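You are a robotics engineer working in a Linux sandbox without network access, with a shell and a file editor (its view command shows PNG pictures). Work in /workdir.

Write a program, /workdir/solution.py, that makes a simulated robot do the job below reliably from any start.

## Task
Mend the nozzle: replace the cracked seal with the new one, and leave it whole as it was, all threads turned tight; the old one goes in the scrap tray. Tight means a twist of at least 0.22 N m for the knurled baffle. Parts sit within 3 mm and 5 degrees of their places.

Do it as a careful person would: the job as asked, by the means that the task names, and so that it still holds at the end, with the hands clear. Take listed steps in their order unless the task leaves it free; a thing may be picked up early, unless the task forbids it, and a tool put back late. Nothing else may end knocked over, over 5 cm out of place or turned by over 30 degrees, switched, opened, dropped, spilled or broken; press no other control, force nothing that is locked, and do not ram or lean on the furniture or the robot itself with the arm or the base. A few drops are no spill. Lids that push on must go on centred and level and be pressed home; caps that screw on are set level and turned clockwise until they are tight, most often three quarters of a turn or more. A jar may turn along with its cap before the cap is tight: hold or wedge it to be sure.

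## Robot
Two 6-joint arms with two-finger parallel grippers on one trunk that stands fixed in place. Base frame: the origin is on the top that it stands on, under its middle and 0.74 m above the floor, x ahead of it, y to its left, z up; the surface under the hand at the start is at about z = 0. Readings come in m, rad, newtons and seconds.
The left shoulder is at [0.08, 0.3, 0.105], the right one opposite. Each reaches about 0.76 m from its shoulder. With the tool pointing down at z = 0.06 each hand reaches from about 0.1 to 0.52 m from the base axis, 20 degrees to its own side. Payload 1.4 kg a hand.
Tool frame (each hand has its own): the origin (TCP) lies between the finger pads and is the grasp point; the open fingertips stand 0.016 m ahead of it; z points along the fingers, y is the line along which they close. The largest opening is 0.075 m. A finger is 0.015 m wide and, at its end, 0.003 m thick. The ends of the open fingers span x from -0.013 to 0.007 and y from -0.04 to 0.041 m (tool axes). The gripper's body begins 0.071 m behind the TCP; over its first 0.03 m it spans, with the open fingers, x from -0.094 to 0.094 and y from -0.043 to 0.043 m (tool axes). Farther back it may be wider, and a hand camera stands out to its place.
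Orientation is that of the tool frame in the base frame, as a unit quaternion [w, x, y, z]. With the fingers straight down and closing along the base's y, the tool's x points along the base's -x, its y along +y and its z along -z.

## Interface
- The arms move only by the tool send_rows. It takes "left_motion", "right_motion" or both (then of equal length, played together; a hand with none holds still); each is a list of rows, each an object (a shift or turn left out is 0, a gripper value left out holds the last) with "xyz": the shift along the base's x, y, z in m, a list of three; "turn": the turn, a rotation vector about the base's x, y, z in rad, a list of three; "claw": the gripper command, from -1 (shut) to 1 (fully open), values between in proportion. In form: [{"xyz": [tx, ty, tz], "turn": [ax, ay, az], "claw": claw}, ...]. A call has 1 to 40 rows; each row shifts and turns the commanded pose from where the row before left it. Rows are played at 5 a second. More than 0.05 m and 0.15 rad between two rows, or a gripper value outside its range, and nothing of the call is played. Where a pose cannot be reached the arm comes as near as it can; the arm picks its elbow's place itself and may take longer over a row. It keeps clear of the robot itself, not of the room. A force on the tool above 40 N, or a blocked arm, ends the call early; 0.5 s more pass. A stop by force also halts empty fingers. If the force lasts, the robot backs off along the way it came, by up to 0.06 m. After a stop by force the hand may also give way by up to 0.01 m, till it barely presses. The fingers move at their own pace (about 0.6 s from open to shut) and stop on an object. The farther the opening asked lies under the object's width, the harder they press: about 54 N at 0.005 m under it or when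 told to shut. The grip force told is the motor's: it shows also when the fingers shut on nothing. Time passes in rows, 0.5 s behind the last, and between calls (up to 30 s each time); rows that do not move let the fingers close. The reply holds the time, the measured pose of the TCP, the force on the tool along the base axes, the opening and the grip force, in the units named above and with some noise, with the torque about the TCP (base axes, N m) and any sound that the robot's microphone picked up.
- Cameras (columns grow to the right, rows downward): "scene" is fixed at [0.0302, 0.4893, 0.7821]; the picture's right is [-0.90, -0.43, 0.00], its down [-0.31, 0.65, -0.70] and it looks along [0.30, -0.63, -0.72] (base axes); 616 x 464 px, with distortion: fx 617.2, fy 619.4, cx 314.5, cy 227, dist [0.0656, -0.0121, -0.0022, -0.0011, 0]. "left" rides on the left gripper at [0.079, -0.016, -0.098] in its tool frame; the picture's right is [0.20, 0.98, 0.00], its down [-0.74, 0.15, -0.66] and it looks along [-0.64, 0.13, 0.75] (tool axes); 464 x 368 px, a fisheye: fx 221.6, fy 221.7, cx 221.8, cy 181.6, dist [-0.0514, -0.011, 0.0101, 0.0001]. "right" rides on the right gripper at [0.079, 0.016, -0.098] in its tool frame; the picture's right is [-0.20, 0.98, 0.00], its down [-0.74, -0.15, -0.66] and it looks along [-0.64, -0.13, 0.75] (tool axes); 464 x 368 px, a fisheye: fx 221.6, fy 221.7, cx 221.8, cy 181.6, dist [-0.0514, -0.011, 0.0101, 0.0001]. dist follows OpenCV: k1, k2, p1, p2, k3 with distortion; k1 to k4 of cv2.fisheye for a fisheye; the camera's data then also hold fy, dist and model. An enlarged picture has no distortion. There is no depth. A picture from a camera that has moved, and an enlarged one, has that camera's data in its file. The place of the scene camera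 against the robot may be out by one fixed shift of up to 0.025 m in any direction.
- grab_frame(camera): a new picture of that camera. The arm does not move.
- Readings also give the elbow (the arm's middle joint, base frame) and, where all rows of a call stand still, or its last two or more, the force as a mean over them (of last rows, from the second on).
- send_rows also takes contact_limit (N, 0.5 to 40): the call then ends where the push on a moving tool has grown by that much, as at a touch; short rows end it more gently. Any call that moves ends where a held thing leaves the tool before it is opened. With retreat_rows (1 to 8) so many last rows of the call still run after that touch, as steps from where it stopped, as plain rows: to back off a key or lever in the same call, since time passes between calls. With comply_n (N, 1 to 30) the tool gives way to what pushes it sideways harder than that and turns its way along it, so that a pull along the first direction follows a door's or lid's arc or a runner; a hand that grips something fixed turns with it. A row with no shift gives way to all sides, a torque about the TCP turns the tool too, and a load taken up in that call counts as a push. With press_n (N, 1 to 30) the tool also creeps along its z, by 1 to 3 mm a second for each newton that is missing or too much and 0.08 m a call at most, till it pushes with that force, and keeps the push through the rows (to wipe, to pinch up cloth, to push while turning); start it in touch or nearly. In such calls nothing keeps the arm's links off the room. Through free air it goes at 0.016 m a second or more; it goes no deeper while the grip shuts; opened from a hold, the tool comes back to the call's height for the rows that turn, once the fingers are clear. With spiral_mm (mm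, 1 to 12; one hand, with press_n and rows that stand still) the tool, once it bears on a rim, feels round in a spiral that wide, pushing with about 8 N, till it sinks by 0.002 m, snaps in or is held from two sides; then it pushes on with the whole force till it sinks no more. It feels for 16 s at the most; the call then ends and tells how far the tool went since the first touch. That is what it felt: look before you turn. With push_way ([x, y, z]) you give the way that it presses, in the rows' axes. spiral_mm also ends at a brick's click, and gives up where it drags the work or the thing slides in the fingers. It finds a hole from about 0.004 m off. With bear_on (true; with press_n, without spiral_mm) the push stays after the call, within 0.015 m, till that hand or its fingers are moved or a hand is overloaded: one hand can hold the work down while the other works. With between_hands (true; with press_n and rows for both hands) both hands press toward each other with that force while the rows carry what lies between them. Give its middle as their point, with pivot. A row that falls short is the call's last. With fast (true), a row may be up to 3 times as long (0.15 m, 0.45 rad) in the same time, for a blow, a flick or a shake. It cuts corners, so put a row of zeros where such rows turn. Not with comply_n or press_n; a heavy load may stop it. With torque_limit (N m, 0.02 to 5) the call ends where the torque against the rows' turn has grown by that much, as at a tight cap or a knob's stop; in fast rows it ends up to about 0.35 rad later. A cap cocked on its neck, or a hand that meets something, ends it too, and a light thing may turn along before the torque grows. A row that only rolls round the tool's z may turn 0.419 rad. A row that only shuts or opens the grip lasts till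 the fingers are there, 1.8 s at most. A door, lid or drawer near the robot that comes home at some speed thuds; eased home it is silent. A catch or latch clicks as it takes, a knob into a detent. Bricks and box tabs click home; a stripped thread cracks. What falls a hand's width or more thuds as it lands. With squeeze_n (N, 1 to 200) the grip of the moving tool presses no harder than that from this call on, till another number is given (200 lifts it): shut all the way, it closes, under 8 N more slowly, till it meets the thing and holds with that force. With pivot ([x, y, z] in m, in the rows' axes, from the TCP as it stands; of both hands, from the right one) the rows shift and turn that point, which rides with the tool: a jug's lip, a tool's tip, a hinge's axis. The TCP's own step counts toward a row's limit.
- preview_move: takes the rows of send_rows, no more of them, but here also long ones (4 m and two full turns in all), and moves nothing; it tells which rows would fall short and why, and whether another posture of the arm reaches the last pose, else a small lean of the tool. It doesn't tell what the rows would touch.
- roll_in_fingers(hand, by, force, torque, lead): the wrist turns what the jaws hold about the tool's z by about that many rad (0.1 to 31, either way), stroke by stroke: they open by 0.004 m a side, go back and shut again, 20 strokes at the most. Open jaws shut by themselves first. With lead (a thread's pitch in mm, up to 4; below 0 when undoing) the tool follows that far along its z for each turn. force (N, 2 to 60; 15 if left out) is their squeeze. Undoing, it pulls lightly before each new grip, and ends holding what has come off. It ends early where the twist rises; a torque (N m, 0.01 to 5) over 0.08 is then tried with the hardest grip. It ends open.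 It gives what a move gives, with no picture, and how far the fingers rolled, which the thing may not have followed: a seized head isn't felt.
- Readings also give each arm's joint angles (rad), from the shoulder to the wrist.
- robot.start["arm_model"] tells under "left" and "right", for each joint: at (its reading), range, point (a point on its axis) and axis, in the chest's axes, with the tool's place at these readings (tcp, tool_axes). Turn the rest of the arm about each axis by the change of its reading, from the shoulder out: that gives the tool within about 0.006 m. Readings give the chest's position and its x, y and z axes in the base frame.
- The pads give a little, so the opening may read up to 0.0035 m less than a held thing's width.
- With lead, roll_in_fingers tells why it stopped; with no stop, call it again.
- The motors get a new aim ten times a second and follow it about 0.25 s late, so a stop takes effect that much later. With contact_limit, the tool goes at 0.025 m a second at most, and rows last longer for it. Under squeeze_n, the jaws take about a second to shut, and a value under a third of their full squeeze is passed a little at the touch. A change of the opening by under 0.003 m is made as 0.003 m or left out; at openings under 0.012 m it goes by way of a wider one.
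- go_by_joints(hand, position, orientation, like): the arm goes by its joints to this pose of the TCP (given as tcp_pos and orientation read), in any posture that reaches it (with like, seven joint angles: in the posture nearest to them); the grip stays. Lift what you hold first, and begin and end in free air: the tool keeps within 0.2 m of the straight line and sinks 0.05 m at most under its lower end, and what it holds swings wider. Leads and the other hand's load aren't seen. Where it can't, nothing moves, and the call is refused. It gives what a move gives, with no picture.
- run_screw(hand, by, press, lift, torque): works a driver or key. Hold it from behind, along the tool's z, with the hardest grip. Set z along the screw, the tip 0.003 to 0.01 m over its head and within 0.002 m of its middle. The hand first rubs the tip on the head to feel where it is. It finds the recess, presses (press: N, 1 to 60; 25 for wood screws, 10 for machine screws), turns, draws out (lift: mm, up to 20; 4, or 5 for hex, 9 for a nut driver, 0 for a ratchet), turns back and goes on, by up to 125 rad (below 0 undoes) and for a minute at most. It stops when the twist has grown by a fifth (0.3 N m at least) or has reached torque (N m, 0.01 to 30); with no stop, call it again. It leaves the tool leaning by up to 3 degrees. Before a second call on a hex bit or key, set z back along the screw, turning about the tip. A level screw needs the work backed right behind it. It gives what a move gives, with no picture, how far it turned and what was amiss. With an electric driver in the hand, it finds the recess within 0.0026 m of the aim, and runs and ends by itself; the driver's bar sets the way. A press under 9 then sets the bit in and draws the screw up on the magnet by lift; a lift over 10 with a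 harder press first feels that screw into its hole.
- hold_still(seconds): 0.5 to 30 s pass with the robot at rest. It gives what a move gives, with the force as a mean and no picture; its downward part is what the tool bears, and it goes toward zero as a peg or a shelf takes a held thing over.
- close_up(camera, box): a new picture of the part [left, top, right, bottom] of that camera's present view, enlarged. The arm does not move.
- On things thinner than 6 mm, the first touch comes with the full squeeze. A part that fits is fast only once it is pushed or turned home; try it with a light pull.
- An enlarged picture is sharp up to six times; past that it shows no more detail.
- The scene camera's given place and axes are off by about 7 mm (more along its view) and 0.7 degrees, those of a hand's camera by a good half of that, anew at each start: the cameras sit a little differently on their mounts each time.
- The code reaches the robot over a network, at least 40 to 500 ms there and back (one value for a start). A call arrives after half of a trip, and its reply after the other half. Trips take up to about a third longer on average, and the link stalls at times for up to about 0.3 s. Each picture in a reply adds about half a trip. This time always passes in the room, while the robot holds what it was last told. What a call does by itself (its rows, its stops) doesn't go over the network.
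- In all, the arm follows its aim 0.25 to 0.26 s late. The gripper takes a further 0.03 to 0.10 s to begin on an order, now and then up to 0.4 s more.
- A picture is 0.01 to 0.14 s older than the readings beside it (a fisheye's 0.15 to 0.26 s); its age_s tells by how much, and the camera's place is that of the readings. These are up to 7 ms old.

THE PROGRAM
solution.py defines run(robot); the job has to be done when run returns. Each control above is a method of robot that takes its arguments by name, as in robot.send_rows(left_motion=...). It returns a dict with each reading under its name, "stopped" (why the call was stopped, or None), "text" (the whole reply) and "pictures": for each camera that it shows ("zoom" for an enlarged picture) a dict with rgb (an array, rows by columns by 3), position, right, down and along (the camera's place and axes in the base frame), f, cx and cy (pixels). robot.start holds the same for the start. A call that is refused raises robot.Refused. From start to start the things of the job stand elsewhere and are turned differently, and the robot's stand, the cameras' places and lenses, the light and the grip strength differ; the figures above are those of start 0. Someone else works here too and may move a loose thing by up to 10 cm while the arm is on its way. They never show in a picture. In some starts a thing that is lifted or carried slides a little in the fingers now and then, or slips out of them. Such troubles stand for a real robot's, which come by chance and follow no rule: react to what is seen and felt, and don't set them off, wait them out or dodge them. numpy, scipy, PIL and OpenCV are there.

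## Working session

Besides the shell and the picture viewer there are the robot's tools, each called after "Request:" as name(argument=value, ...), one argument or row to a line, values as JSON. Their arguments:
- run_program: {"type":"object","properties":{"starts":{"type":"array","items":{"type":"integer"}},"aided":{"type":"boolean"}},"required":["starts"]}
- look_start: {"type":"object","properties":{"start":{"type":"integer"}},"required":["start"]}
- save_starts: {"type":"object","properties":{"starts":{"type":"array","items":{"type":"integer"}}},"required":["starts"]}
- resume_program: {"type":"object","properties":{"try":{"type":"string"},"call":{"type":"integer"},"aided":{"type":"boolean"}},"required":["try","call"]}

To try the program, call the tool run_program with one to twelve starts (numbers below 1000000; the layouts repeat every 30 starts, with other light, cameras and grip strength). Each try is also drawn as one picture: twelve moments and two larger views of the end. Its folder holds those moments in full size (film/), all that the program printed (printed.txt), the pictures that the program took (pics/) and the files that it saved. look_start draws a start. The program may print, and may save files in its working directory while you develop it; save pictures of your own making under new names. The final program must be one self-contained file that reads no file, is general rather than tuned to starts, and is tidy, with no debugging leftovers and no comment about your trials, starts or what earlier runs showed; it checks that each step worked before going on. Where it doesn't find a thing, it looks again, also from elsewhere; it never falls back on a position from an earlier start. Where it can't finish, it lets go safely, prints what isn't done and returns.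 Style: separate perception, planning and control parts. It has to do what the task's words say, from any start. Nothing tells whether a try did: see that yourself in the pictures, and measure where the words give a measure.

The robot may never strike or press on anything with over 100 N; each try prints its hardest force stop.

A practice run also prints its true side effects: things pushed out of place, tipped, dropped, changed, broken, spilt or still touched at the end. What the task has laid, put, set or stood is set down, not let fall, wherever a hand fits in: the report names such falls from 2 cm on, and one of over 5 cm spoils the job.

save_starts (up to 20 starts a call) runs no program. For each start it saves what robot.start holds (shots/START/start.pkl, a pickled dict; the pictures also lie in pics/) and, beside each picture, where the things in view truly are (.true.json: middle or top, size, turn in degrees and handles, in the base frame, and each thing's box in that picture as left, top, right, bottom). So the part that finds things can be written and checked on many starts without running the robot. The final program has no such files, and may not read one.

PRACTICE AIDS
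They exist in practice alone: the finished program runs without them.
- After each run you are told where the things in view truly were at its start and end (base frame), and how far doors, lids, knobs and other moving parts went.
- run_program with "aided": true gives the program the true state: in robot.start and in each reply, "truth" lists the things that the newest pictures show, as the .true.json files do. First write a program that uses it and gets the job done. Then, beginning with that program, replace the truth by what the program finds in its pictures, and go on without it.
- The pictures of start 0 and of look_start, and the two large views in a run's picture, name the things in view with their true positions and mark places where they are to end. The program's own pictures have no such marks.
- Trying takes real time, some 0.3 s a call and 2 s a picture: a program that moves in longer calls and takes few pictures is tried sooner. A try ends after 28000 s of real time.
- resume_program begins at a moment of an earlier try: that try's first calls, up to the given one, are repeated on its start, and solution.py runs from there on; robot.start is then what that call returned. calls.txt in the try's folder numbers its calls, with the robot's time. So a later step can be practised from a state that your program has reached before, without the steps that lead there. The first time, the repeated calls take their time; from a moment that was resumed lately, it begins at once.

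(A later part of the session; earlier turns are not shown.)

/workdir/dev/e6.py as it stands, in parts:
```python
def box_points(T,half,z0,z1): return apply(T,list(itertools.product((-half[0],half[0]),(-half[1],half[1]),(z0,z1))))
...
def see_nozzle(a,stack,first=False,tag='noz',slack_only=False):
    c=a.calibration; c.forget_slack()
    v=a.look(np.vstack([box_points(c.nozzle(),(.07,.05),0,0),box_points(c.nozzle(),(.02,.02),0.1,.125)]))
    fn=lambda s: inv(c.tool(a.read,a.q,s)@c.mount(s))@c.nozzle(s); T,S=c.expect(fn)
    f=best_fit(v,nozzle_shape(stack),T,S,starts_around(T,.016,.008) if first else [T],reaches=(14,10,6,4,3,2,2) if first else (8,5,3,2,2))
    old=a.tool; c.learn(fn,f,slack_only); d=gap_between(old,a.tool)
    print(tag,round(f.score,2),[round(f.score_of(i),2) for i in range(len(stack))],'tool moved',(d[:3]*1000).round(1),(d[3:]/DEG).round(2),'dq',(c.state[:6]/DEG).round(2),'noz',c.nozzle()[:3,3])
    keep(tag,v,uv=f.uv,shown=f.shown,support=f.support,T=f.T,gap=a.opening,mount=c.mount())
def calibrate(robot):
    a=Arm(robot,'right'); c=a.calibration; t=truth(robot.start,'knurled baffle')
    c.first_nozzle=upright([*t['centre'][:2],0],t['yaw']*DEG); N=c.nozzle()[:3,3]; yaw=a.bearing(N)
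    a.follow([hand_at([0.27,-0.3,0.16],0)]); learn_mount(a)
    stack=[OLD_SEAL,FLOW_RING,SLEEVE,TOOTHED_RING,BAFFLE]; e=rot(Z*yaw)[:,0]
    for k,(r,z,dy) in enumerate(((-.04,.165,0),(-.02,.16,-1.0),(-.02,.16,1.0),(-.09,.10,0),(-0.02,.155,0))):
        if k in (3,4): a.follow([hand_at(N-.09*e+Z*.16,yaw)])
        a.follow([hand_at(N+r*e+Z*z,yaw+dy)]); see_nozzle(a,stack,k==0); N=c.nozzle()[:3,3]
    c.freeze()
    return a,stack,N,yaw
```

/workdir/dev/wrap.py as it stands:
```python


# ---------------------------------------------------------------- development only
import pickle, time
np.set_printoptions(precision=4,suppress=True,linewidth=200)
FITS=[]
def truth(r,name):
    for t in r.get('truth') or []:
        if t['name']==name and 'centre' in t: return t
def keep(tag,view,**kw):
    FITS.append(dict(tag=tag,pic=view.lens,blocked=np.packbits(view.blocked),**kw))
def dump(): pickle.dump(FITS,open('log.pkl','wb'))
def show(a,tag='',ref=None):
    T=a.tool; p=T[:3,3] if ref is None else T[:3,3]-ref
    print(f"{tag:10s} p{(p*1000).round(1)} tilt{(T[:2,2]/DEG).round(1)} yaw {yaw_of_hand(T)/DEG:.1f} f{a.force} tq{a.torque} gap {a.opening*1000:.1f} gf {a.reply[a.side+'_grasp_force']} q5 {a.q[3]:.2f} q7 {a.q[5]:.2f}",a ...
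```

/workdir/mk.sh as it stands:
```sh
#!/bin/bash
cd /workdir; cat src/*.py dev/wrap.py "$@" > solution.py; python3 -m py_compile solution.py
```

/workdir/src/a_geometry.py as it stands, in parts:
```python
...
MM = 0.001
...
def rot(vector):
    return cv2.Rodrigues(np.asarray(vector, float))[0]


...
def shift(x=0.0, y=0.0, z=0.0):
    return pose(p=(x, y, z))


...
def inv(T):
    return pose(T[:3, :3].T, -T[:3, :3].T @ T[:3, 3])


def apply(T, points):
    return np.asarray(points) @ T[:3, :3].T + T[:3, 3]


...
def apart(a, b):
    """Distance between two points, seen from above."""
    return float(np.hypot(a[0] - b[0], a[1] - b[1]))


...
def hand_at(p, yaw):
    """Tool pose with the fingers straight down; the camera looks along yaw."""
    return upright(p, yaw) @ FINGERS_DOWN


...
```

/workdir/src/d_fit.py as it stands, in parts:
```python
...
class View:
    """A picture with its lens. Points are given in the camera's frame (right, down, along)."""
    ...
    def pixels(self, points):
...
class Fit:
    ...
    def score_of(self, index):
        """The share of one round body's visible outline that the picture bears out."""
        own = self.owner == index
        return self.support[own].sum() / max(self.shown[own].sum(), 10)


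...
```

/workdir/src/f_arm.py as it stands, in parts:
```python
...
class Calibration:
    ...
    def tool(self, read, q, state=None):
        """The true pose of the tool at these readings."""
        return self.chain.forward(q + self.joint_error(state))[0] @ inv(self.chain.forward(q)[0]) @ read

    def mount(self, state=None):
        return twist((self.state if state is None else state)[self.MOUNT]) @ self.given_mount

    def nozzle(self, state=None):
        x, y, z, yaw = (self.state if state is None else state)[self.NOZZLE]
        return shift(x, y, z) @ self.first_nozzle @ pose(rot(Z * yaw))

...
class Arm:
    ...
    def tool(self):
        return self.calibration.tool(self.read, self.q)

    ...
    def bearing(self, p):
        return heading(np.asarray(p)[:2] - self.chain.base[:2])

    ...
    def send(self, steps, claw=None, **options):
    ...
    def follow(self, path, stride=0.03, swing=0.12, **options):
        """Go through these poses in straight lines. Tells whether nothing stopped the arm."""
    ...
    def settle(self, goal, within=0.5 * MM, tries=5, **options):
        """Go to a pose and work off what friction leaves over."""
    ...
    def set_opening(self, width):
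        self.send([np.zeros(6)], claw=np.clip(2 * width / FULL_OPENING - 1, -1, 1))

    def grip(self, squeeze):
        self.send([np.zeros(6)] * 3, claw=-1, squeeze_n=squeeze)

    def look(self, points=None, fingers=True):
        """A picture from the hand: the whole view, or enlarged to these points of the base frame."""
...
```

```bash
cd /workdir; python3 - <<'E'
s=open('dev/e6.py').read()
s=s.replace("N=c.nozzle()[:3,3]; yaw=a.bearing(N)\n","N=c.nozzle()[:3,3]; yaw=a.bearing(N); c.covariance[18:,18:]=np.diag([1e-6,1e-6,1e-6,1e-4])\n")
s=s.replace("[round(f.score_of(i),2) for i in range(len(stack))]","np.round([f.score_of(i) for i in range(len(stack))],2)")
open('dev/e6.py','w').write(s)
E
cat > dev/e7.py <<'E'
def tr(robot,name):
    t=truth(robot.grab_frame(camera='right'),name); print('   truth',name,t and (t['centre'],t['yaw'],t['tilt']))
def shot(a,tag,P,r=0.032):
    v=a.look(box_points(shift(*P),(r,r),-r/3,r)); keep(tag,v,cam=a.camera,tool=a.tool,gap=a.opening,mount=a.calibration.mount(),P=P); 
def scene(robot,tag,P,w=52):
    v=View(robot.start['pictures']['scene']); u,w2=v.pixels(apply(inv(v.pose),P))
    keep(tag,View(robot.close_up(camera='scene',box=[int(u-w),int(w2-w*.75),int(u+w),int(w2+w*.75)])['pictures']['zoom']))
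def main(robot):
    a,stack,N,yaw=calibrate(robot); c=a.calibration
    H=lambda z,y=0: hand_at(N+Z*z,yaw+y)
    a.settle(H(0.15,-1.3)); a.set_opening(0.055)
    a.settle(H(0.135,-1.3),stride=.005); z=0.124
    for stroke in range(14):
        a.settle(H(z,-1.3),stride=.005); a.grip(40)
        z+=1.25*MM*2.6/6.283
        a.follow([H(z,1.3)]); z0=a.tool[2,3]
        a.send([[0,0,0.002,0,0,0]]*3,contact_limit=8); show(a,f'pull{stroke}',N); tr(robot,'knurled baffle')
        if a.tool[2,3]-z0>0.003: break
        a.follow([H(z,1.3)]); a.set_opening(0.05)
    spots=[a.chain.base*[1,1,0]+r*rot(Z*b)[:,0] for r,b in ((.30,-1.0),(.30,-1.35),(.2,-1.0),(.2,-1.5),(.3,1.35))]
    for k,part in enumerate(stack[::-1]):
        if k:
            a.set_opening(min(.075,2*part.radius+0.018))
            a.settle(H(0.15)); see_nozzle(a,stack[:5-k],slack_only=True); shot(a,'top '+part.name,N+Z*.1)
            scene(robot,'stem',N+Z*.085)
            a.settle(H(part.seat+part.grip+.012),stride=.01); a.settle(H(part.seat+part.grip),stride=.004); show(a,'at',N); see_nozzle(a,stack[:5-k],slack_only=True)
            a.grip(part.squeeze); show(a,'grip',N)
            for z in np.arange(part.seat+part.grip+.012,0.135,0.012):
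                a.follow([H(z)],stride=.004); show(a,'lift',N)
        a.follow([H(0.128+part.grip,1.3*(k==0))],stride=.005); a.settle(H(0.128+part.grip)); show(a,'off',N); tr(robot,part.name)
        shot(a,'hand '+part.name,a.tool[:3,3]-Z*part.grip); see_nozzle(a,stack[:4-k],slack_only=True)
        S=spots[k]; b=a.bearing(S); r0=apart(N,a.chain.base); r1=apart(S,a.chain.base)
        arc=lambda t,z: hand_at(a.chain.base*[1,1,0]+(r0+(r1-r0)*t)*rot(Z*(yaw+(b-yaw)*t))[:,0]+Z*z,yaw+(b-yaw)*t)
        a.follow([arc(t,0.15) for t in (.25,.5,.75,1)]+[arc(1,0.08)]); shot(a,'hand2 '+part.name,a.tool[:3,3]-Z*part.grip)
        a.settle(arc(1,part.grip+0.01)); a.settle(arc(1,part.grip),stride=.003,tries=2); show(a,'set',S); tr(robot,part.name)
        a.set_opening(.075); a.follow([arc(1,0.06)],stride=.01); shot(a,'table '+part.name,S); tr(robot,part.name); print('   spot',S)
        a.follow([arc(1,0.09)@shift(.05)]); shot(a,'table '+part.name,S);  a.follow([arc(1,0.09)@shift(-.05)]); shot(a,'table '+part.name,S)
        a.follow([arc(t,0.15) for t in (1,.75,.5,.25,0)])
    for z,r,y in ((.15,0,0),(.15,-.05,0),(.15,0,1),(.15,0,-1),(.1,0,0),(.06,0,0)):
        a.follow([H(z,y)@shift(-r)]); see_nozzle(a,[],slack_only=True)
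    a.follow([H(.15)]); scene(robot,'stem',N+Z*.085); a.follow([H(.15)@shift(.1)]); scene(robot,'stem',N+Z*.085)
def run(robot):
    try: main(robot)
    finally: dump()
E
./mk.sh dev/e6.py dev/e7.py
```

```text
(no output)
```

Request:
run_program(
  starts=[3],
  aided=true,
)

```text
start 3: the program ran to its end; ended at 460 s after 376 calls; force stops 0; side effects: nz flow on the floor; nz teeth on the floor; nz baffle on the floor; picture: runs/011_start3/film.png
truly, at the start (base frame, m): new seal middle [0.161, 0.118, 0.006], turned 2.0 degrees; flow ring middle [0.315, -0.131, 0.054], turned -45.0 degrees; pattern sleeve middle [0.315, -0.131, 0.078], turned -45.0 degrees; toothed ring middle [0.315, -0.131, 0.1], turned -45.0 degrees; knurled baffle middle [0.315, -0.131, 0.114], turned -45.0 degrees; cracked seal middle [0.315, -0.131, 0.042], turned -45.0 degrees; scrap tray top [0.488, -0.297, 0.004], turned -45.0 degrees; scrap tray middle [0.488, -0.297, 0.015], turned -45.0 degrees; leaflet middle [0.476, -0.007, 0.133], turned -43.0 degrees
truly, at the end (base frame, m): new seal middle [0.161, 0.118, 0.006], turned 2.0 degrees; pattern sleeve middle [0.168, -0.462, 0.016], turned -135.0 degrees; cracked seal middle [0.125, -0.013, 0.006], turned 0.0 degrees; scrap tray top [0.488, -0.297, 0.004], turned -45.0 degrees; leaflet middle [0.476, -0.007, 0.133], turned -43.0 degrees; scrap tray middle [0.488, -0.297, 0.015], turned -45.0 degrees
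ilt[-0.1 -0.2] yaw 33.6 f[3.5 2.9 6.5] tq[-0.1   0.09 -0.01] gap 63.0 gf 0.2 q5 1.10 q7 0.00  
noz 0.76 [0.5] tool moved [ 1.7  0.1 -0.1] [-0.04 -0.28 -0.22] dq [-0.83 -0.11  0.04 -0.23 -2.1  -0.43] noz [ 0.3176 -0.1288 -0.    ]
grip       p[ 0.9 -0.1 54.7] tilt[-0.1  0.4] yaw 33.8 f[ 0.1 -0.6  4.3] tq[ 0.09  0.05 -0.02] gap 43.5 gf 11.7 q5 1.10 q7 0.00  
lift       p[ 0.9  0.7 62.4] tilt[-0.2  0.1] yaw 33.7 f[-2.1 -2.6 -0.7] tq[0.02 0.05 0.04] gap 43.5 gf 11.2 q5 1.14 q7 0.00  
lift       p[ 0.   0.6 77.5] tilt[-0.   0.2] yaw 33.3 f[ 0.8 -1.2 -2.5] tq[0.05 0.   0.06] gap 43.5 gf 12.1 q5 1.19 q7 0.01  
lift       p[ 0.2  0.  89.5] tilt[ 0.  -0.1] yaw 33.4 f[ 0.1 -1.  -2.5] tq[0.03 0.02 0.  ] gap 43.5 gf 11.2 q5 1.23 q7 0.01  
lift       p[  0.1  -0.5 101.9] tilt[ 0.  -0.1] yaw 33.4 f[ 1.2  0.  -2.6] tq[0.04 0.03 0.03] gap 43.5 gf 11.3 q5 1.28 q7 0.01  
lift       p[  0.3  -0.4 114.7] tilt[ 0.3 -0. ] yaw 33.4 f[ 0.9  0.7 -1.5] tq[ 0.05 -0.02  0.02] gap 43.5 gf 12.0 q5 1.33 q7 0.01  
lift       p[  1.6   1.  127.7] tilt[0.5 0.2] yaw 33.7 f[-4.4 -3.3 -1.7] tq[ 0.03 -0.05 -0.01] gap 43.5 gf 11.5 q5 1.38 q7 0.01  
off        p[  0.3  -0.2 145.8] tilt[-0.2 -0. ] yaw 33.4 f[2.8 1.3 1.4] tq[-0.03 -0.01 -0.02] gap 43.5 gf 11.3 q5 1.46 q7 0.01  
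   truth cracked seal ([0.314, -0.13, 0.132], -44.0, 1)
noz 0.94 [] tool moved [ 1.   0.3 -0.8] [-0.02 -0.06 -0.06] dq [-0.83 -0.11  0.04 -0.23 -2.1  -0.43] noz [ 0.3176 -0.1288 -0.    ]
set        p[-0.2 -0.5 20.1] tilt[0.1 0. ] yaw 77.4 f[ 1.1  4.  10.4] tq[-0.04  0.12  0.  ] gap 43.5 gf 12.0 q5 0.96 q7 0.01  
   truth cracked seal ([0.125, -0.013, 0.006], 0.0, 0)
   truth cracked seal ([0.125, -0.013, 0.006], 0.0, 0)
   spot [ 0.1258 -0.0074  0.    ]
noz 0.99 [] tool moved [ 1.5 -0.3 -0.4] [ 0.07 -0.11 -0.43] dq [-0.83 -0.11  0.04 -0.23 -2.1  -0.43] noz [ 0.3176 -0.1288 -0.    ]
noz 0.82 [] tool moved [ 3.   0.6 -0.5] [ 0.18 -0.39 -0.37] dq [-0.83 -0.11  0.04 -0.23 -2.1  -0.43] noz [ 0.3176 -0.1288 -0.    ]
noz 0.42 [] tool moved [ 0.5  0.2 -2. ] [-0.03  0.23 -0.33] dq [-0.83 -0.11  0.04 -0.23 -2.1  -0.43] noz [ 0.3176 -0.1288 -0.    ]
noz 0.84 [] tool moved [-0.3  1.2 -0.2] [-0.16 -0.34  1.28] dq [-0.83 -0.11  0.04 -0.23 -2.1  -0.43] noz [ 0.3176 -0.1288 -0.    ]
noz 0.66 [] tool moved [ 1.4 -0.1  0.4] [ 0.25 -0.15 -0.57] dq [-0.83 -0.11  0.04 -0.23 -2.1  -0.43] noz [ 0.3176 -0.1288 -0.    ]
noz 0.85 [] tool moved [-1.2 -1.8  2. ] [-0.02  0.21 -0.67] dq [-0.83 -0.11  0.04 -0.23 -2.1  -0.43] noz [ 0.3176 -0.1288 -0.    ]
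```

```bash
cd /workdir; cut -c1-150 runs/011_start3/printed.txt | head -120
```

```text
mount 0.8356930216704775 [-5.0258 -2.5709  7.4351 -0.7875  3.3032 -4.463 ]
noz 0.84 [0.27 0.36 0.84 0.93 0.86] tool moved [-1.7 -0.7  0.1] [ 1.75  0.8  -1.3 ] dq [-1.12 -0.66  0.72 -0.33 -1.89  0.16] noz [ 0.3151 -0.1305  0.0
noz 0.88 [0.5  0.41 0.81 0.73 0.86] tool moved [-0.4  2.3  0.1] [ 0.24 -0.28  1.79] dq [-0.9  -0.64  0.66 -0.51 -2.   -0.54] noz [ 0.3152 -0.1304  0.0
noz 0.65 [0.8  0.3  0.98 0.7  0.9 ] tool moved [-1.   0.6 -1. ] [ 0.11  0.25 -0.48] dq [-0.89 -0.61  0.7  -0.57 -2.13 -0.25] noz [ 0.3155 -0.1301  0.0
noz 0.8 [0.77 0.59 0.85 0.59 0.89] tool moved [-1.2 -0.5  3.2] [-0.27  0.29  0.69] dq [-0.86 -0.27  0.2  -0.26 -2.11 -0.61] noz [ 0.3171 -0.1293 -0.00
noz 0.85 [0.25 0.14 0.88 0.9  0.87] tool moved [ 0.2  0.2 -0.9] [-0.13 -0.04 -0.25] dq [-0.83 -0.11  0.04 -0.23 -2.1  -0.43] noz [ 0.3176 -0.1288 -0. 
pull0      p[ -0.6  -0.2 124.3] tilt[-0.7 -1. ] yaw 106.2 f[0.3 2.4 1.4] tq[ 0.07 -0.36  0.09] gap 36.3 gf 38.9 q5 1.36 q7 -1.13 stopped in row 3 (rig
   truth knurled baffle ([0.315, -0.131, 0.114], 101.0, 0)
pull1      p[ -0.7   0.4 125.6] tilt[-1.1 -1. ] yaw 106.8 f[2.2 1.9 0.1] tq[-0.03 -0.14 -0.06] gap 36.0 gf 38.5 q5 1.37 q7 -1.14 stopped in row 3 (rig
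   truth knurled baffle ([0.315, -0.131, 0.115], -113.0, 0)
pull2      p[ -0.3  -0.2 127.3] tilt[-0.5 -1.2] yaw 106.5 f[1.1 3.1 1.4] tq[-0.09 -0.26 -0.05] gap 35.4 gf 38.3 q5 1.37 q7 -1.13 stopped in row 3 (rig
   truth knurled baffle ([0.315, -0.131, 0.115], 33.0, 0)
pull3      p[ -0.5  -0.8 126.6] tilt[-0.7 -1.2] yaw 106.5 f[1.8 1.7 1.6] tq[ 0.05 -0.23  0.06] gap 35.4 gf 37.0 q5 1.37 q7 -1.13 stopped in row 3 (rig
   truth knurled baffle ([0.315, -0.131, 0.116], -178.0, 0)
pull4      p[ -1.    0.  127.5] tilt[-0.7 -0.9] yaw 106.8 f[3.4 4.3 2.5] tq[-0.06 -0.01 -0.05] gap 35.4 gf 39.4 q5 1.37 q7 -1.13 stopped in row 3 (rig
   truth knurled baffle ([0.315, -0.131, 0.116], -29.0, 0)
pull5      p[ -0.5  -0.  128.3] tilt[-0.7 -1.4] yaw 106.2 f[0.8 1.  0.1] tq[ 0.09 -0.29  0.04] gap 35.4 gf 38.9 q5 1.38 q7 -1.12 stopped in row 3 (rig
   truth knurled baffle ([0.315, -0.131, 0.117], 121.0, 0)
pull6      p[ -1.    0.3 128.3] tilt[-0.4 -0.8] yaw 107.5 f[ 0.  -1.7  0. ] tq[ 0.16 -0.27  0.02] gap 35.4 gf 39.3 q5 1.37 q7 -1.15 stopped in row 3 (
   truth knurled baffle ([0.315, -0.131, 0.117], -89.0, 0)
pull7      p[ -0.1  -0.5 129.3] tilt[-0.7 -0.7] yaw 106.8 f[1.  2.2 0.6] tq[ 0.06 -0.37 -0.01] gap 35.4 gf 39.2 q5 1.38 q7 -1.14 stopped in row 3 (rig
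   truth knurled baffle ([0.315, -0.131, 0.118], 61.0, 0)
pull8      p[ -0.3  -0.3 129. ] tilt[-0.2 -0.4] yaw 106.9 f[1.9 2.4 1.6] tq[ 0.13 -0.23 -0.04] gap 35.4 gf 39.1 q5 1.36 q7 -1.14 stopped in row 3 (rig
   truth knurled baffle ([0.315, -0.131, 0.119], -148.0, 0)
pull9      p[  0.4  -0.3 133.5] tilt[-0.5 -0.3] yaw 107.6 f[-3.9 -3.1 -3.5] tq[ 0.01 -0.03 -0.01] gap 35.4 gf 39.4 q5 1.39 q7 -1.16  
   truth knurled baffle ([0.315, -0.13, 0.122], 2.0, 1)
off        p[  0.6  -0.  146.4] tilt[0.1 0.1] yaw 33.6 f[-3.5 -2.5 -3.1] tq[ 0.02  0.02 -0.02] gap 35.4 gf 38.7 q5 1.46 q7 0.01  
   truth knurled baffle ([0.317, -0.13, 0.135], -72.0, 1)
noz 0.82 [0.   0.45 0.65 0.49] tool moved [ 1.5  0.8 -0.4] [ 0.16 -0.09 -0.13] dq [-0.83 -0.11  0.04 -0.23 -2.1  -0.43] noz [ 0.3176 -0.1288 -0.    ]
set        p[-0.9  2.  18.9] tilt[-0.3  0.6] yaw -57.4 f[-2.3  3.8  5.6] tq[ 0.09 -0.07 -0.08] gap 35.4 gf 38.6 q5 0.96 q7 0.01  
   truth knurled baffle ([0.222, -0.548, 0.008], -163.0, 1)
   truth knurled baffle ([0.609, -0.163, -0.732], 73.0, 180)
   spot [ 0.2222 -0.5525  0.    ]
noz 0.83 [0.   0.44 0.7  0.52] tool moved [ 0.9  0.8 -0.7] [ 0.05  0.03 -0.12] dq [-0.83 -0.11  0.04 -0.23 -2.1  -0.43] noz [ 0.3176 -0.1288 -0.    ]
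at         p[  0.8   0.3 112. ] tilt[0.  0.3] yaw 33.4 f[2.5 3.4 0.2] tq[-0.05 -0.03  0.04] gap 66.6 gf 0.0 q5 1.32 q7 0.01  
noz 0.83 [0.2  0.4  0.68 0.88] tool moved [ 1.3  0.9 -0.8] [-0.07 -0.06  0.02] dq [-0.83 -0.11  0.04 -0.23 -2.1  -0.43] noz [ 0.3176 -0.1288 -0.    ]
grip       p[  0.7   0.3 112.4] tilt[-0.   0.2] yaw 33.6 f[3.6 2.5 2.1] tq[-0.01  0.    0.03] gap 46.8 gf 21.0 q5 1.32 q7 0.01  
lift       p[  1.    1.2 122. ] tilt[0.2 0.2] yaw 33.7 f[-0.5 -0.7 -3.3] tq[ 0.03 -0.02  0.05] gap 46.8 gf 20.1 q5 1.36 q7 0.01  
off        p[ -0.3   0.3 145. ] tilt[-0.2 -0.1] yaw 33.4 f[3.  2.7 1.4] tq[ 0.03  0.06 -0.01] gap 46.8 gf 19.9 q5 1.46 q7 0.01  
   truth toothed ring ([0.313, -0.131, 0.132], -45.0, 0)
noz 0.83 [0.   0.42 0.63] tool moved [ 1.2  0.7 -0.8] [ 0.08  0.04 -0.14] dq [-0.83 -0.11  0.04 -0.23 -2.1  -0.43] noz [ 0.3176 -0.1288 -0.    ]
set        p[ 1.   0.7 16.8] tilt[-0.1  0.3] yaw -77.2 f[-1.2  2.9  0.1] tq[ 0.07 -0.02  0.05] gap 46.8 gf 20.6 q5 0.95 q7 0.01  
   truth toothed ring ([0.129, -0.59, 0.002], -156.0, 2)
   truth toothed ring ([0.129, -0.589, -0.734], -156.0, 0)
   spot [ 0.1258 -0.5928  0.    ]
noz 0.87 [0.   0.4  0.76] tool moved [ 0.4  1.6 -0.5] [0.15 0.08 0.05] dq [-0.83 -0.11  0.04 -0.23 -2.1  -0.43] noz [ 0.3176 -0.1288 -0.    ]
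at         p[ 0.9 -0.2 88.1] tilt[0.2 0.3] yaw 33.4 f[-1.3 -1.3 -2. ] tq[ 0.03 -0.04 -0.01] gap 74.7 gf 0.0 q5 1.22 q7 0.01  
noz 0.77 [0.75 0.18 0.65] tool moved [ 1.1  0.9 -0.1] [ 0.1  -0.13 -0.03] dq [-0.83 -0.11  0.04 -0.23 -2.1  -0.43] noz [ 0.3176 -0.1288 -0.    ]
grip       p[ 2.  -0.8 88.9] tilt[0.6 0.3] yaw 33.2 f[3.2 3.9 1.5] tq[-0.04 -0.01  0.01] gap 55.2 gf 17.5 q5 1.22 q7 0.01  
lift       p[ 0.9  0.7 99.3] tilt[0.3 0.2] yaw 33.5 f[-3.5 -1.3 -2.4] tq[ 0.04 -0.01 -0.01] gap 55.2 gf 18.0 q5 1.26 q7 0.01  
lift       p[  0.    0.1 111.8] tilt[-0.  -0.2] yaw 33.6 f[-2.3 -1.9 -2.8] tq[ 0.01 -0.05 -0.02] gap 55.2 gf 17.7 q5 1.32 q7 0.01  
lift       p[  0.4   0.3 124.8] tilt[ 0. -0.] yaw 33.6 f[-3.  -2.1 -1.8] tq[ 0.01 -0.05 -0.02] gap 55.2 gf 18.3 q5 1.37 q7 0.01  
off        p[  0.4   0.9 155. ] tilt[0.3 0.2] yaw 33.6 f[-3.9 -2.7 -2.9] tq[ 0.02 -0.01 -0.02] gap 55.2 gf 18.0 q5 1.49 q7 0.01  
   truth pattern sleeve ([0.314, -0.131, 0.144], -45.0, 0)
noz 0.7 [0.16 0.24] tool moved [ 0.9  0.5 -0.4] [ 0.05 -0.1  -0.09] dq [-0.83 -0.11  0.04 -0.23 -2.1  -0.43] noz [ 0.3176 -0.1288 -0.    ]
set        p[-1.1  2.5 27.3] tilt[-0.4  0.7] yaw -57.2 f[ 1.1 -2.8  6. ] tq[ 0.01 -0.03  0.03] gap 55.2 gf 17.2 q5 0.94 q7 0.01  
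   truth pattern sleeve ([0.167, -0.463, 0.016], -135.0, 2)
   truth pattern sleeve ([0.168, -0.462, 0.016], -135.0, 0)
   spot [ 0.1682 -0.4684  0.    ]
noz 0.75 [0.16 0.23] tool moved [ 0.5  0.9 -1. ] [ 0.02  0.06 -0.04] dq [-0.83 -0.11  0.04 -0.23 -2.1  -0.43] noz [ 0.3176 -0.1288 -0.    ]
at         p[-0.8 -0.3 64.9] tilt[ 0.1 -0. ] yaw 33.6 f[4.3 1.9 1.1] tq[0.02 0.06 0.04] gap 71.1 gf 0.1 q5 1.14 q7 0.01  
noz 0.72 [0.19 0.47] tool moved [ 1.5  0.6 -0.6] [ 0.09 -0.13 -0.13] dq [-0.83 -0.11  0.04 -0.23 -2.1  -0.43] noz [ 0.3176 -0.1288 -0.    ]
grip       p[ 1.4 -0.2 66. ] tilt[0.4 0.3] yaw 33.4 f[-0.5 -0.7 -0.6] tq[-0.04 -0.02 -0.05] gap 50.4 gf 16.4 q5 1.13 q7 0.01  
lift       p[ 1.   0.6 75.9] tilt[0.2 0.1] yaw 33.7 f[-1.5 -1.3 -1.9] tq[ 0.03 -0.03  0.04] gap 50.4 gf 16.5 q5 1.18 q7 0.01  
lift       p[-0.2 -0.8 87.8] tilt[0.2 0.1] yaw 33.5 f[ 1.3  0.4 -3.4] tq[0.   0.01 0.01] gap 50.4 gf 16.4 q5 1.22 q7 0.01  
lift       p[  0.6   1.1 103.7] tilt[ 0. -0.] yaw 33.9 f[-4.  -3.7 -2.1] tq[ 0.01 -0.02 -0.01] gap 50.4 gf 16.2 q5 1.29 q7 0.01  
lift       p[ -0.5  -0.4 109.9] tilt[-0.3 -0.2] yaw 33.8 f[-0.8 -0.5 -1.2] tq[ 0.02 -0.04 -0.01] gap 50.4 gf 16.1 q5 1.32 q7 0.01  
lift       p[  0.4  -0.1 125.7] tilt[0.1 0.1] yaw 33.4 f[ 0.2 -0.6 -2.4] tq[ 0.02 -0.02  0.07] gap 50.4 gf 16.6 q5 1.38 q7 0.01  
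off        p[  0.    0.3 146.7] tilt[0.2 0.1] yaw 33.5 f[-3.1 -4.3 -1.8] tq[-0.02  0.02 -0.06] gap 50.4 gf 16.0 q5 1.46 q7 0.01  
   truth flow ring ([0.314, -0.131, 0.136], -45.0, 0)
noz 0.8 [0.55] tool moved [ 1.   0.6 -0.3] [-0.01 -0.17 -0.21] dq [-0.83 -0.11  0.04 -0.23 -2.1  -0.43] noz [ 0.3176 -0.1288 -0.    ]
set        p[ 0.5 -0.2 17.4] tilt[-0.   0.2] yaw -85.8 f[-1.2  3.7  0. ] tq[0.06 0.01 0.03] gap 50.4 gf 16.3 q5 0.88 q7 0.00  
   truth flow ring ([0.077, -0.498, 0.003], -164.0, 2)
   truth flow ring ([0.075, -0.5, -0.732], -164.0, 0)
   spot [ 0.0742 -0.4996  0.    ]
noz 0.85 [0.58] tool moved [ 0.5  1.2 -0.6] [ 0.04 -0.06 -0.16] dq [-0.83 -0.11  0.04 -0.23 -2.1  -0.43] noz [ 0.3176 -0.1288 -0.    ]
at         p[ 0.2  0.2 54. ] tilt[-0.1 -0.2] yaw 33.6 f[3.5 2.9 6.5] tq[-0.1   0.09 -0.01] gap 63.0 gf 0.2 q5 1.10 q7 0.00  
noz 0.76 [0.5] tool moved [ 1.7  0.1 -0.1] [-0.04 -0.28 -0.22] dq [-0.83 -0.11  0.04 -0.23 -2.1  -0.43] noz [ 0.3176 -0.1288 -0.    ]
grip       p[ 0.9 -0.1 54.7] tilt[-0.1  0.4] yaw 33.8 f[ 0.1 -0.6  4.3] tq[ 0.09  0.05 -0.02] gap 43.5 gf 11.7 q5 1.10 q7 0.00  
lift       p[ 0.9  0.7 62.4] tilt[-0.2  0.1] yaw 33.7 f[-2.1 -2.6 -0.7] tq[0.02 0.05 0.04] gap 43.5 gf 11.2 q5 1.14 q7 0.00  
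lift       p[ 0.   0.6 77.5] tilt[-0.   0.2] yaw 33.3 f[ 0.8 -1.2 -2.5] tq[0.05 0.   0.06] gap 43.5 gf 12.1 q5 1.19 q7 0.01  
lift       p[ 0.2  0.  89.5] tilt[ 0.  -0.1] yaw 33.4 f[ 0.1 -1.  -2.5] tq[0.03 0.02 0.  ] gap 43.5 gf 11.2 q5 1.23 q7 0.01  
lift       p[  0.1  -0.5 101.9] tilt[ 0.  -0.1] yaw 33.4 f[ 1.2  0.  -2.6] tq[0.04 0.03 0.03] gap 43.5 gf 11.3 q5 1.28 q7 0.01  
lift       p[  0.3  -0.4 114.7] tilt[ 0.3 -0. ] yaw 33.4 f[ 0.9  0.7 -1.5] tq[ 0.05 -0.02  0.02] gap 43.5 gf 12.0 q5 1.33 q7 0.01  
lift       p[  1.6   1.  127.7] tilt[0.5 0.2] yaw 33.7 f[-4.4 -3.3 -1.7] tq[ 0.03 -0.05 -0.01] gap 43.5 gf 11.5 q5 1.38 q7 0.01  
off        p[  0.3  -0.2 145.8] tilt[-0.2 -0. ] yaw 33.4 f[2.8 1.3 1.4] tq[-0.03 -0.01 -0.02] gap 43.5 gf 11.3 q5 1.46 q7 0.01  
   truth cracked seal ([0.314, -0.13, 0.132], -44.0, 1)
noz 0.94 [] tool moved [ 1.   0.3 -0.8] [-0.02 -0.06 -0.06] dq [-0.83 -0.11  0.04 -0.23 -2.1  -0.43] noz [ 0.3176 -0.1288 -0.    ]
set        p[-0.2 -0.5 20.1] tilt[0.1 0. ] yaw 77.4 f[ 1.1  4.  10.4] tq[-0.04  0.12  0.  ] gap 43.5 gf 12.0 q5 0.96 q7 0.01  
   truth cracked seal ([0.125, -0.013, 0.006], 0.0, 0)
   truth cracked seal ([0.125, -0.013, 0.006], 0.0, 0)
   spot [ 0.1258 -0.0074  0.    ]
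noz 0.99 [] tool moved [ 1.5 -0.3 -0.4] [ 0.07 -0.11 -0.43] dq [-0.83 -0.11  0.04 -0.23 -2.1  -0.43] noz [ 0.3176 -0.1288 -0.    ]
noz 0.82 [] tool moved [ 3.   0.6 -0.5] [ 0.18 -0.39 -0.37] dq [-0.83 -0.11  0.04 -0.23 -2.1  -0.43] noz [ 0.3176 -0.1288 -0.    ]
noz 0.42 [] tool moved [ 0.5  0.2 -2. ] [-0.03  0.23 -0.33] dq [-0.83 -0.11  0.04 -0.23 -2.1  -0.43] noz [ 0.3176 -0.1288 -0.    ]
noz 0.84 [] tool moved [-0.3  1.2 -0.2] [-0.16 -0.34  1.28] dq [-0.83 -0.11  0.04 -0.23 -2.1  -0.43] noz [ 0.3176 -0.1288 -0.    ]
noz 0.66 [] tool moved [ 1.4 -0.1  0.4] [ 0.25 -0.15 -0.57] dq [-0.83 -0.11  0.04 -0.23 -2.1  -0.43] noz [ 0.3176 -0.1288 -0.    ]
noz 0.85 [] tool moved [-1.2 -1.8  2. ] [-0.02  0.21 -0.67] dq [-0.83 -0.11  0.04 -0.23 -2.1  -0.43] noz [ 0.3176 -0.1288 -0.    ]
```

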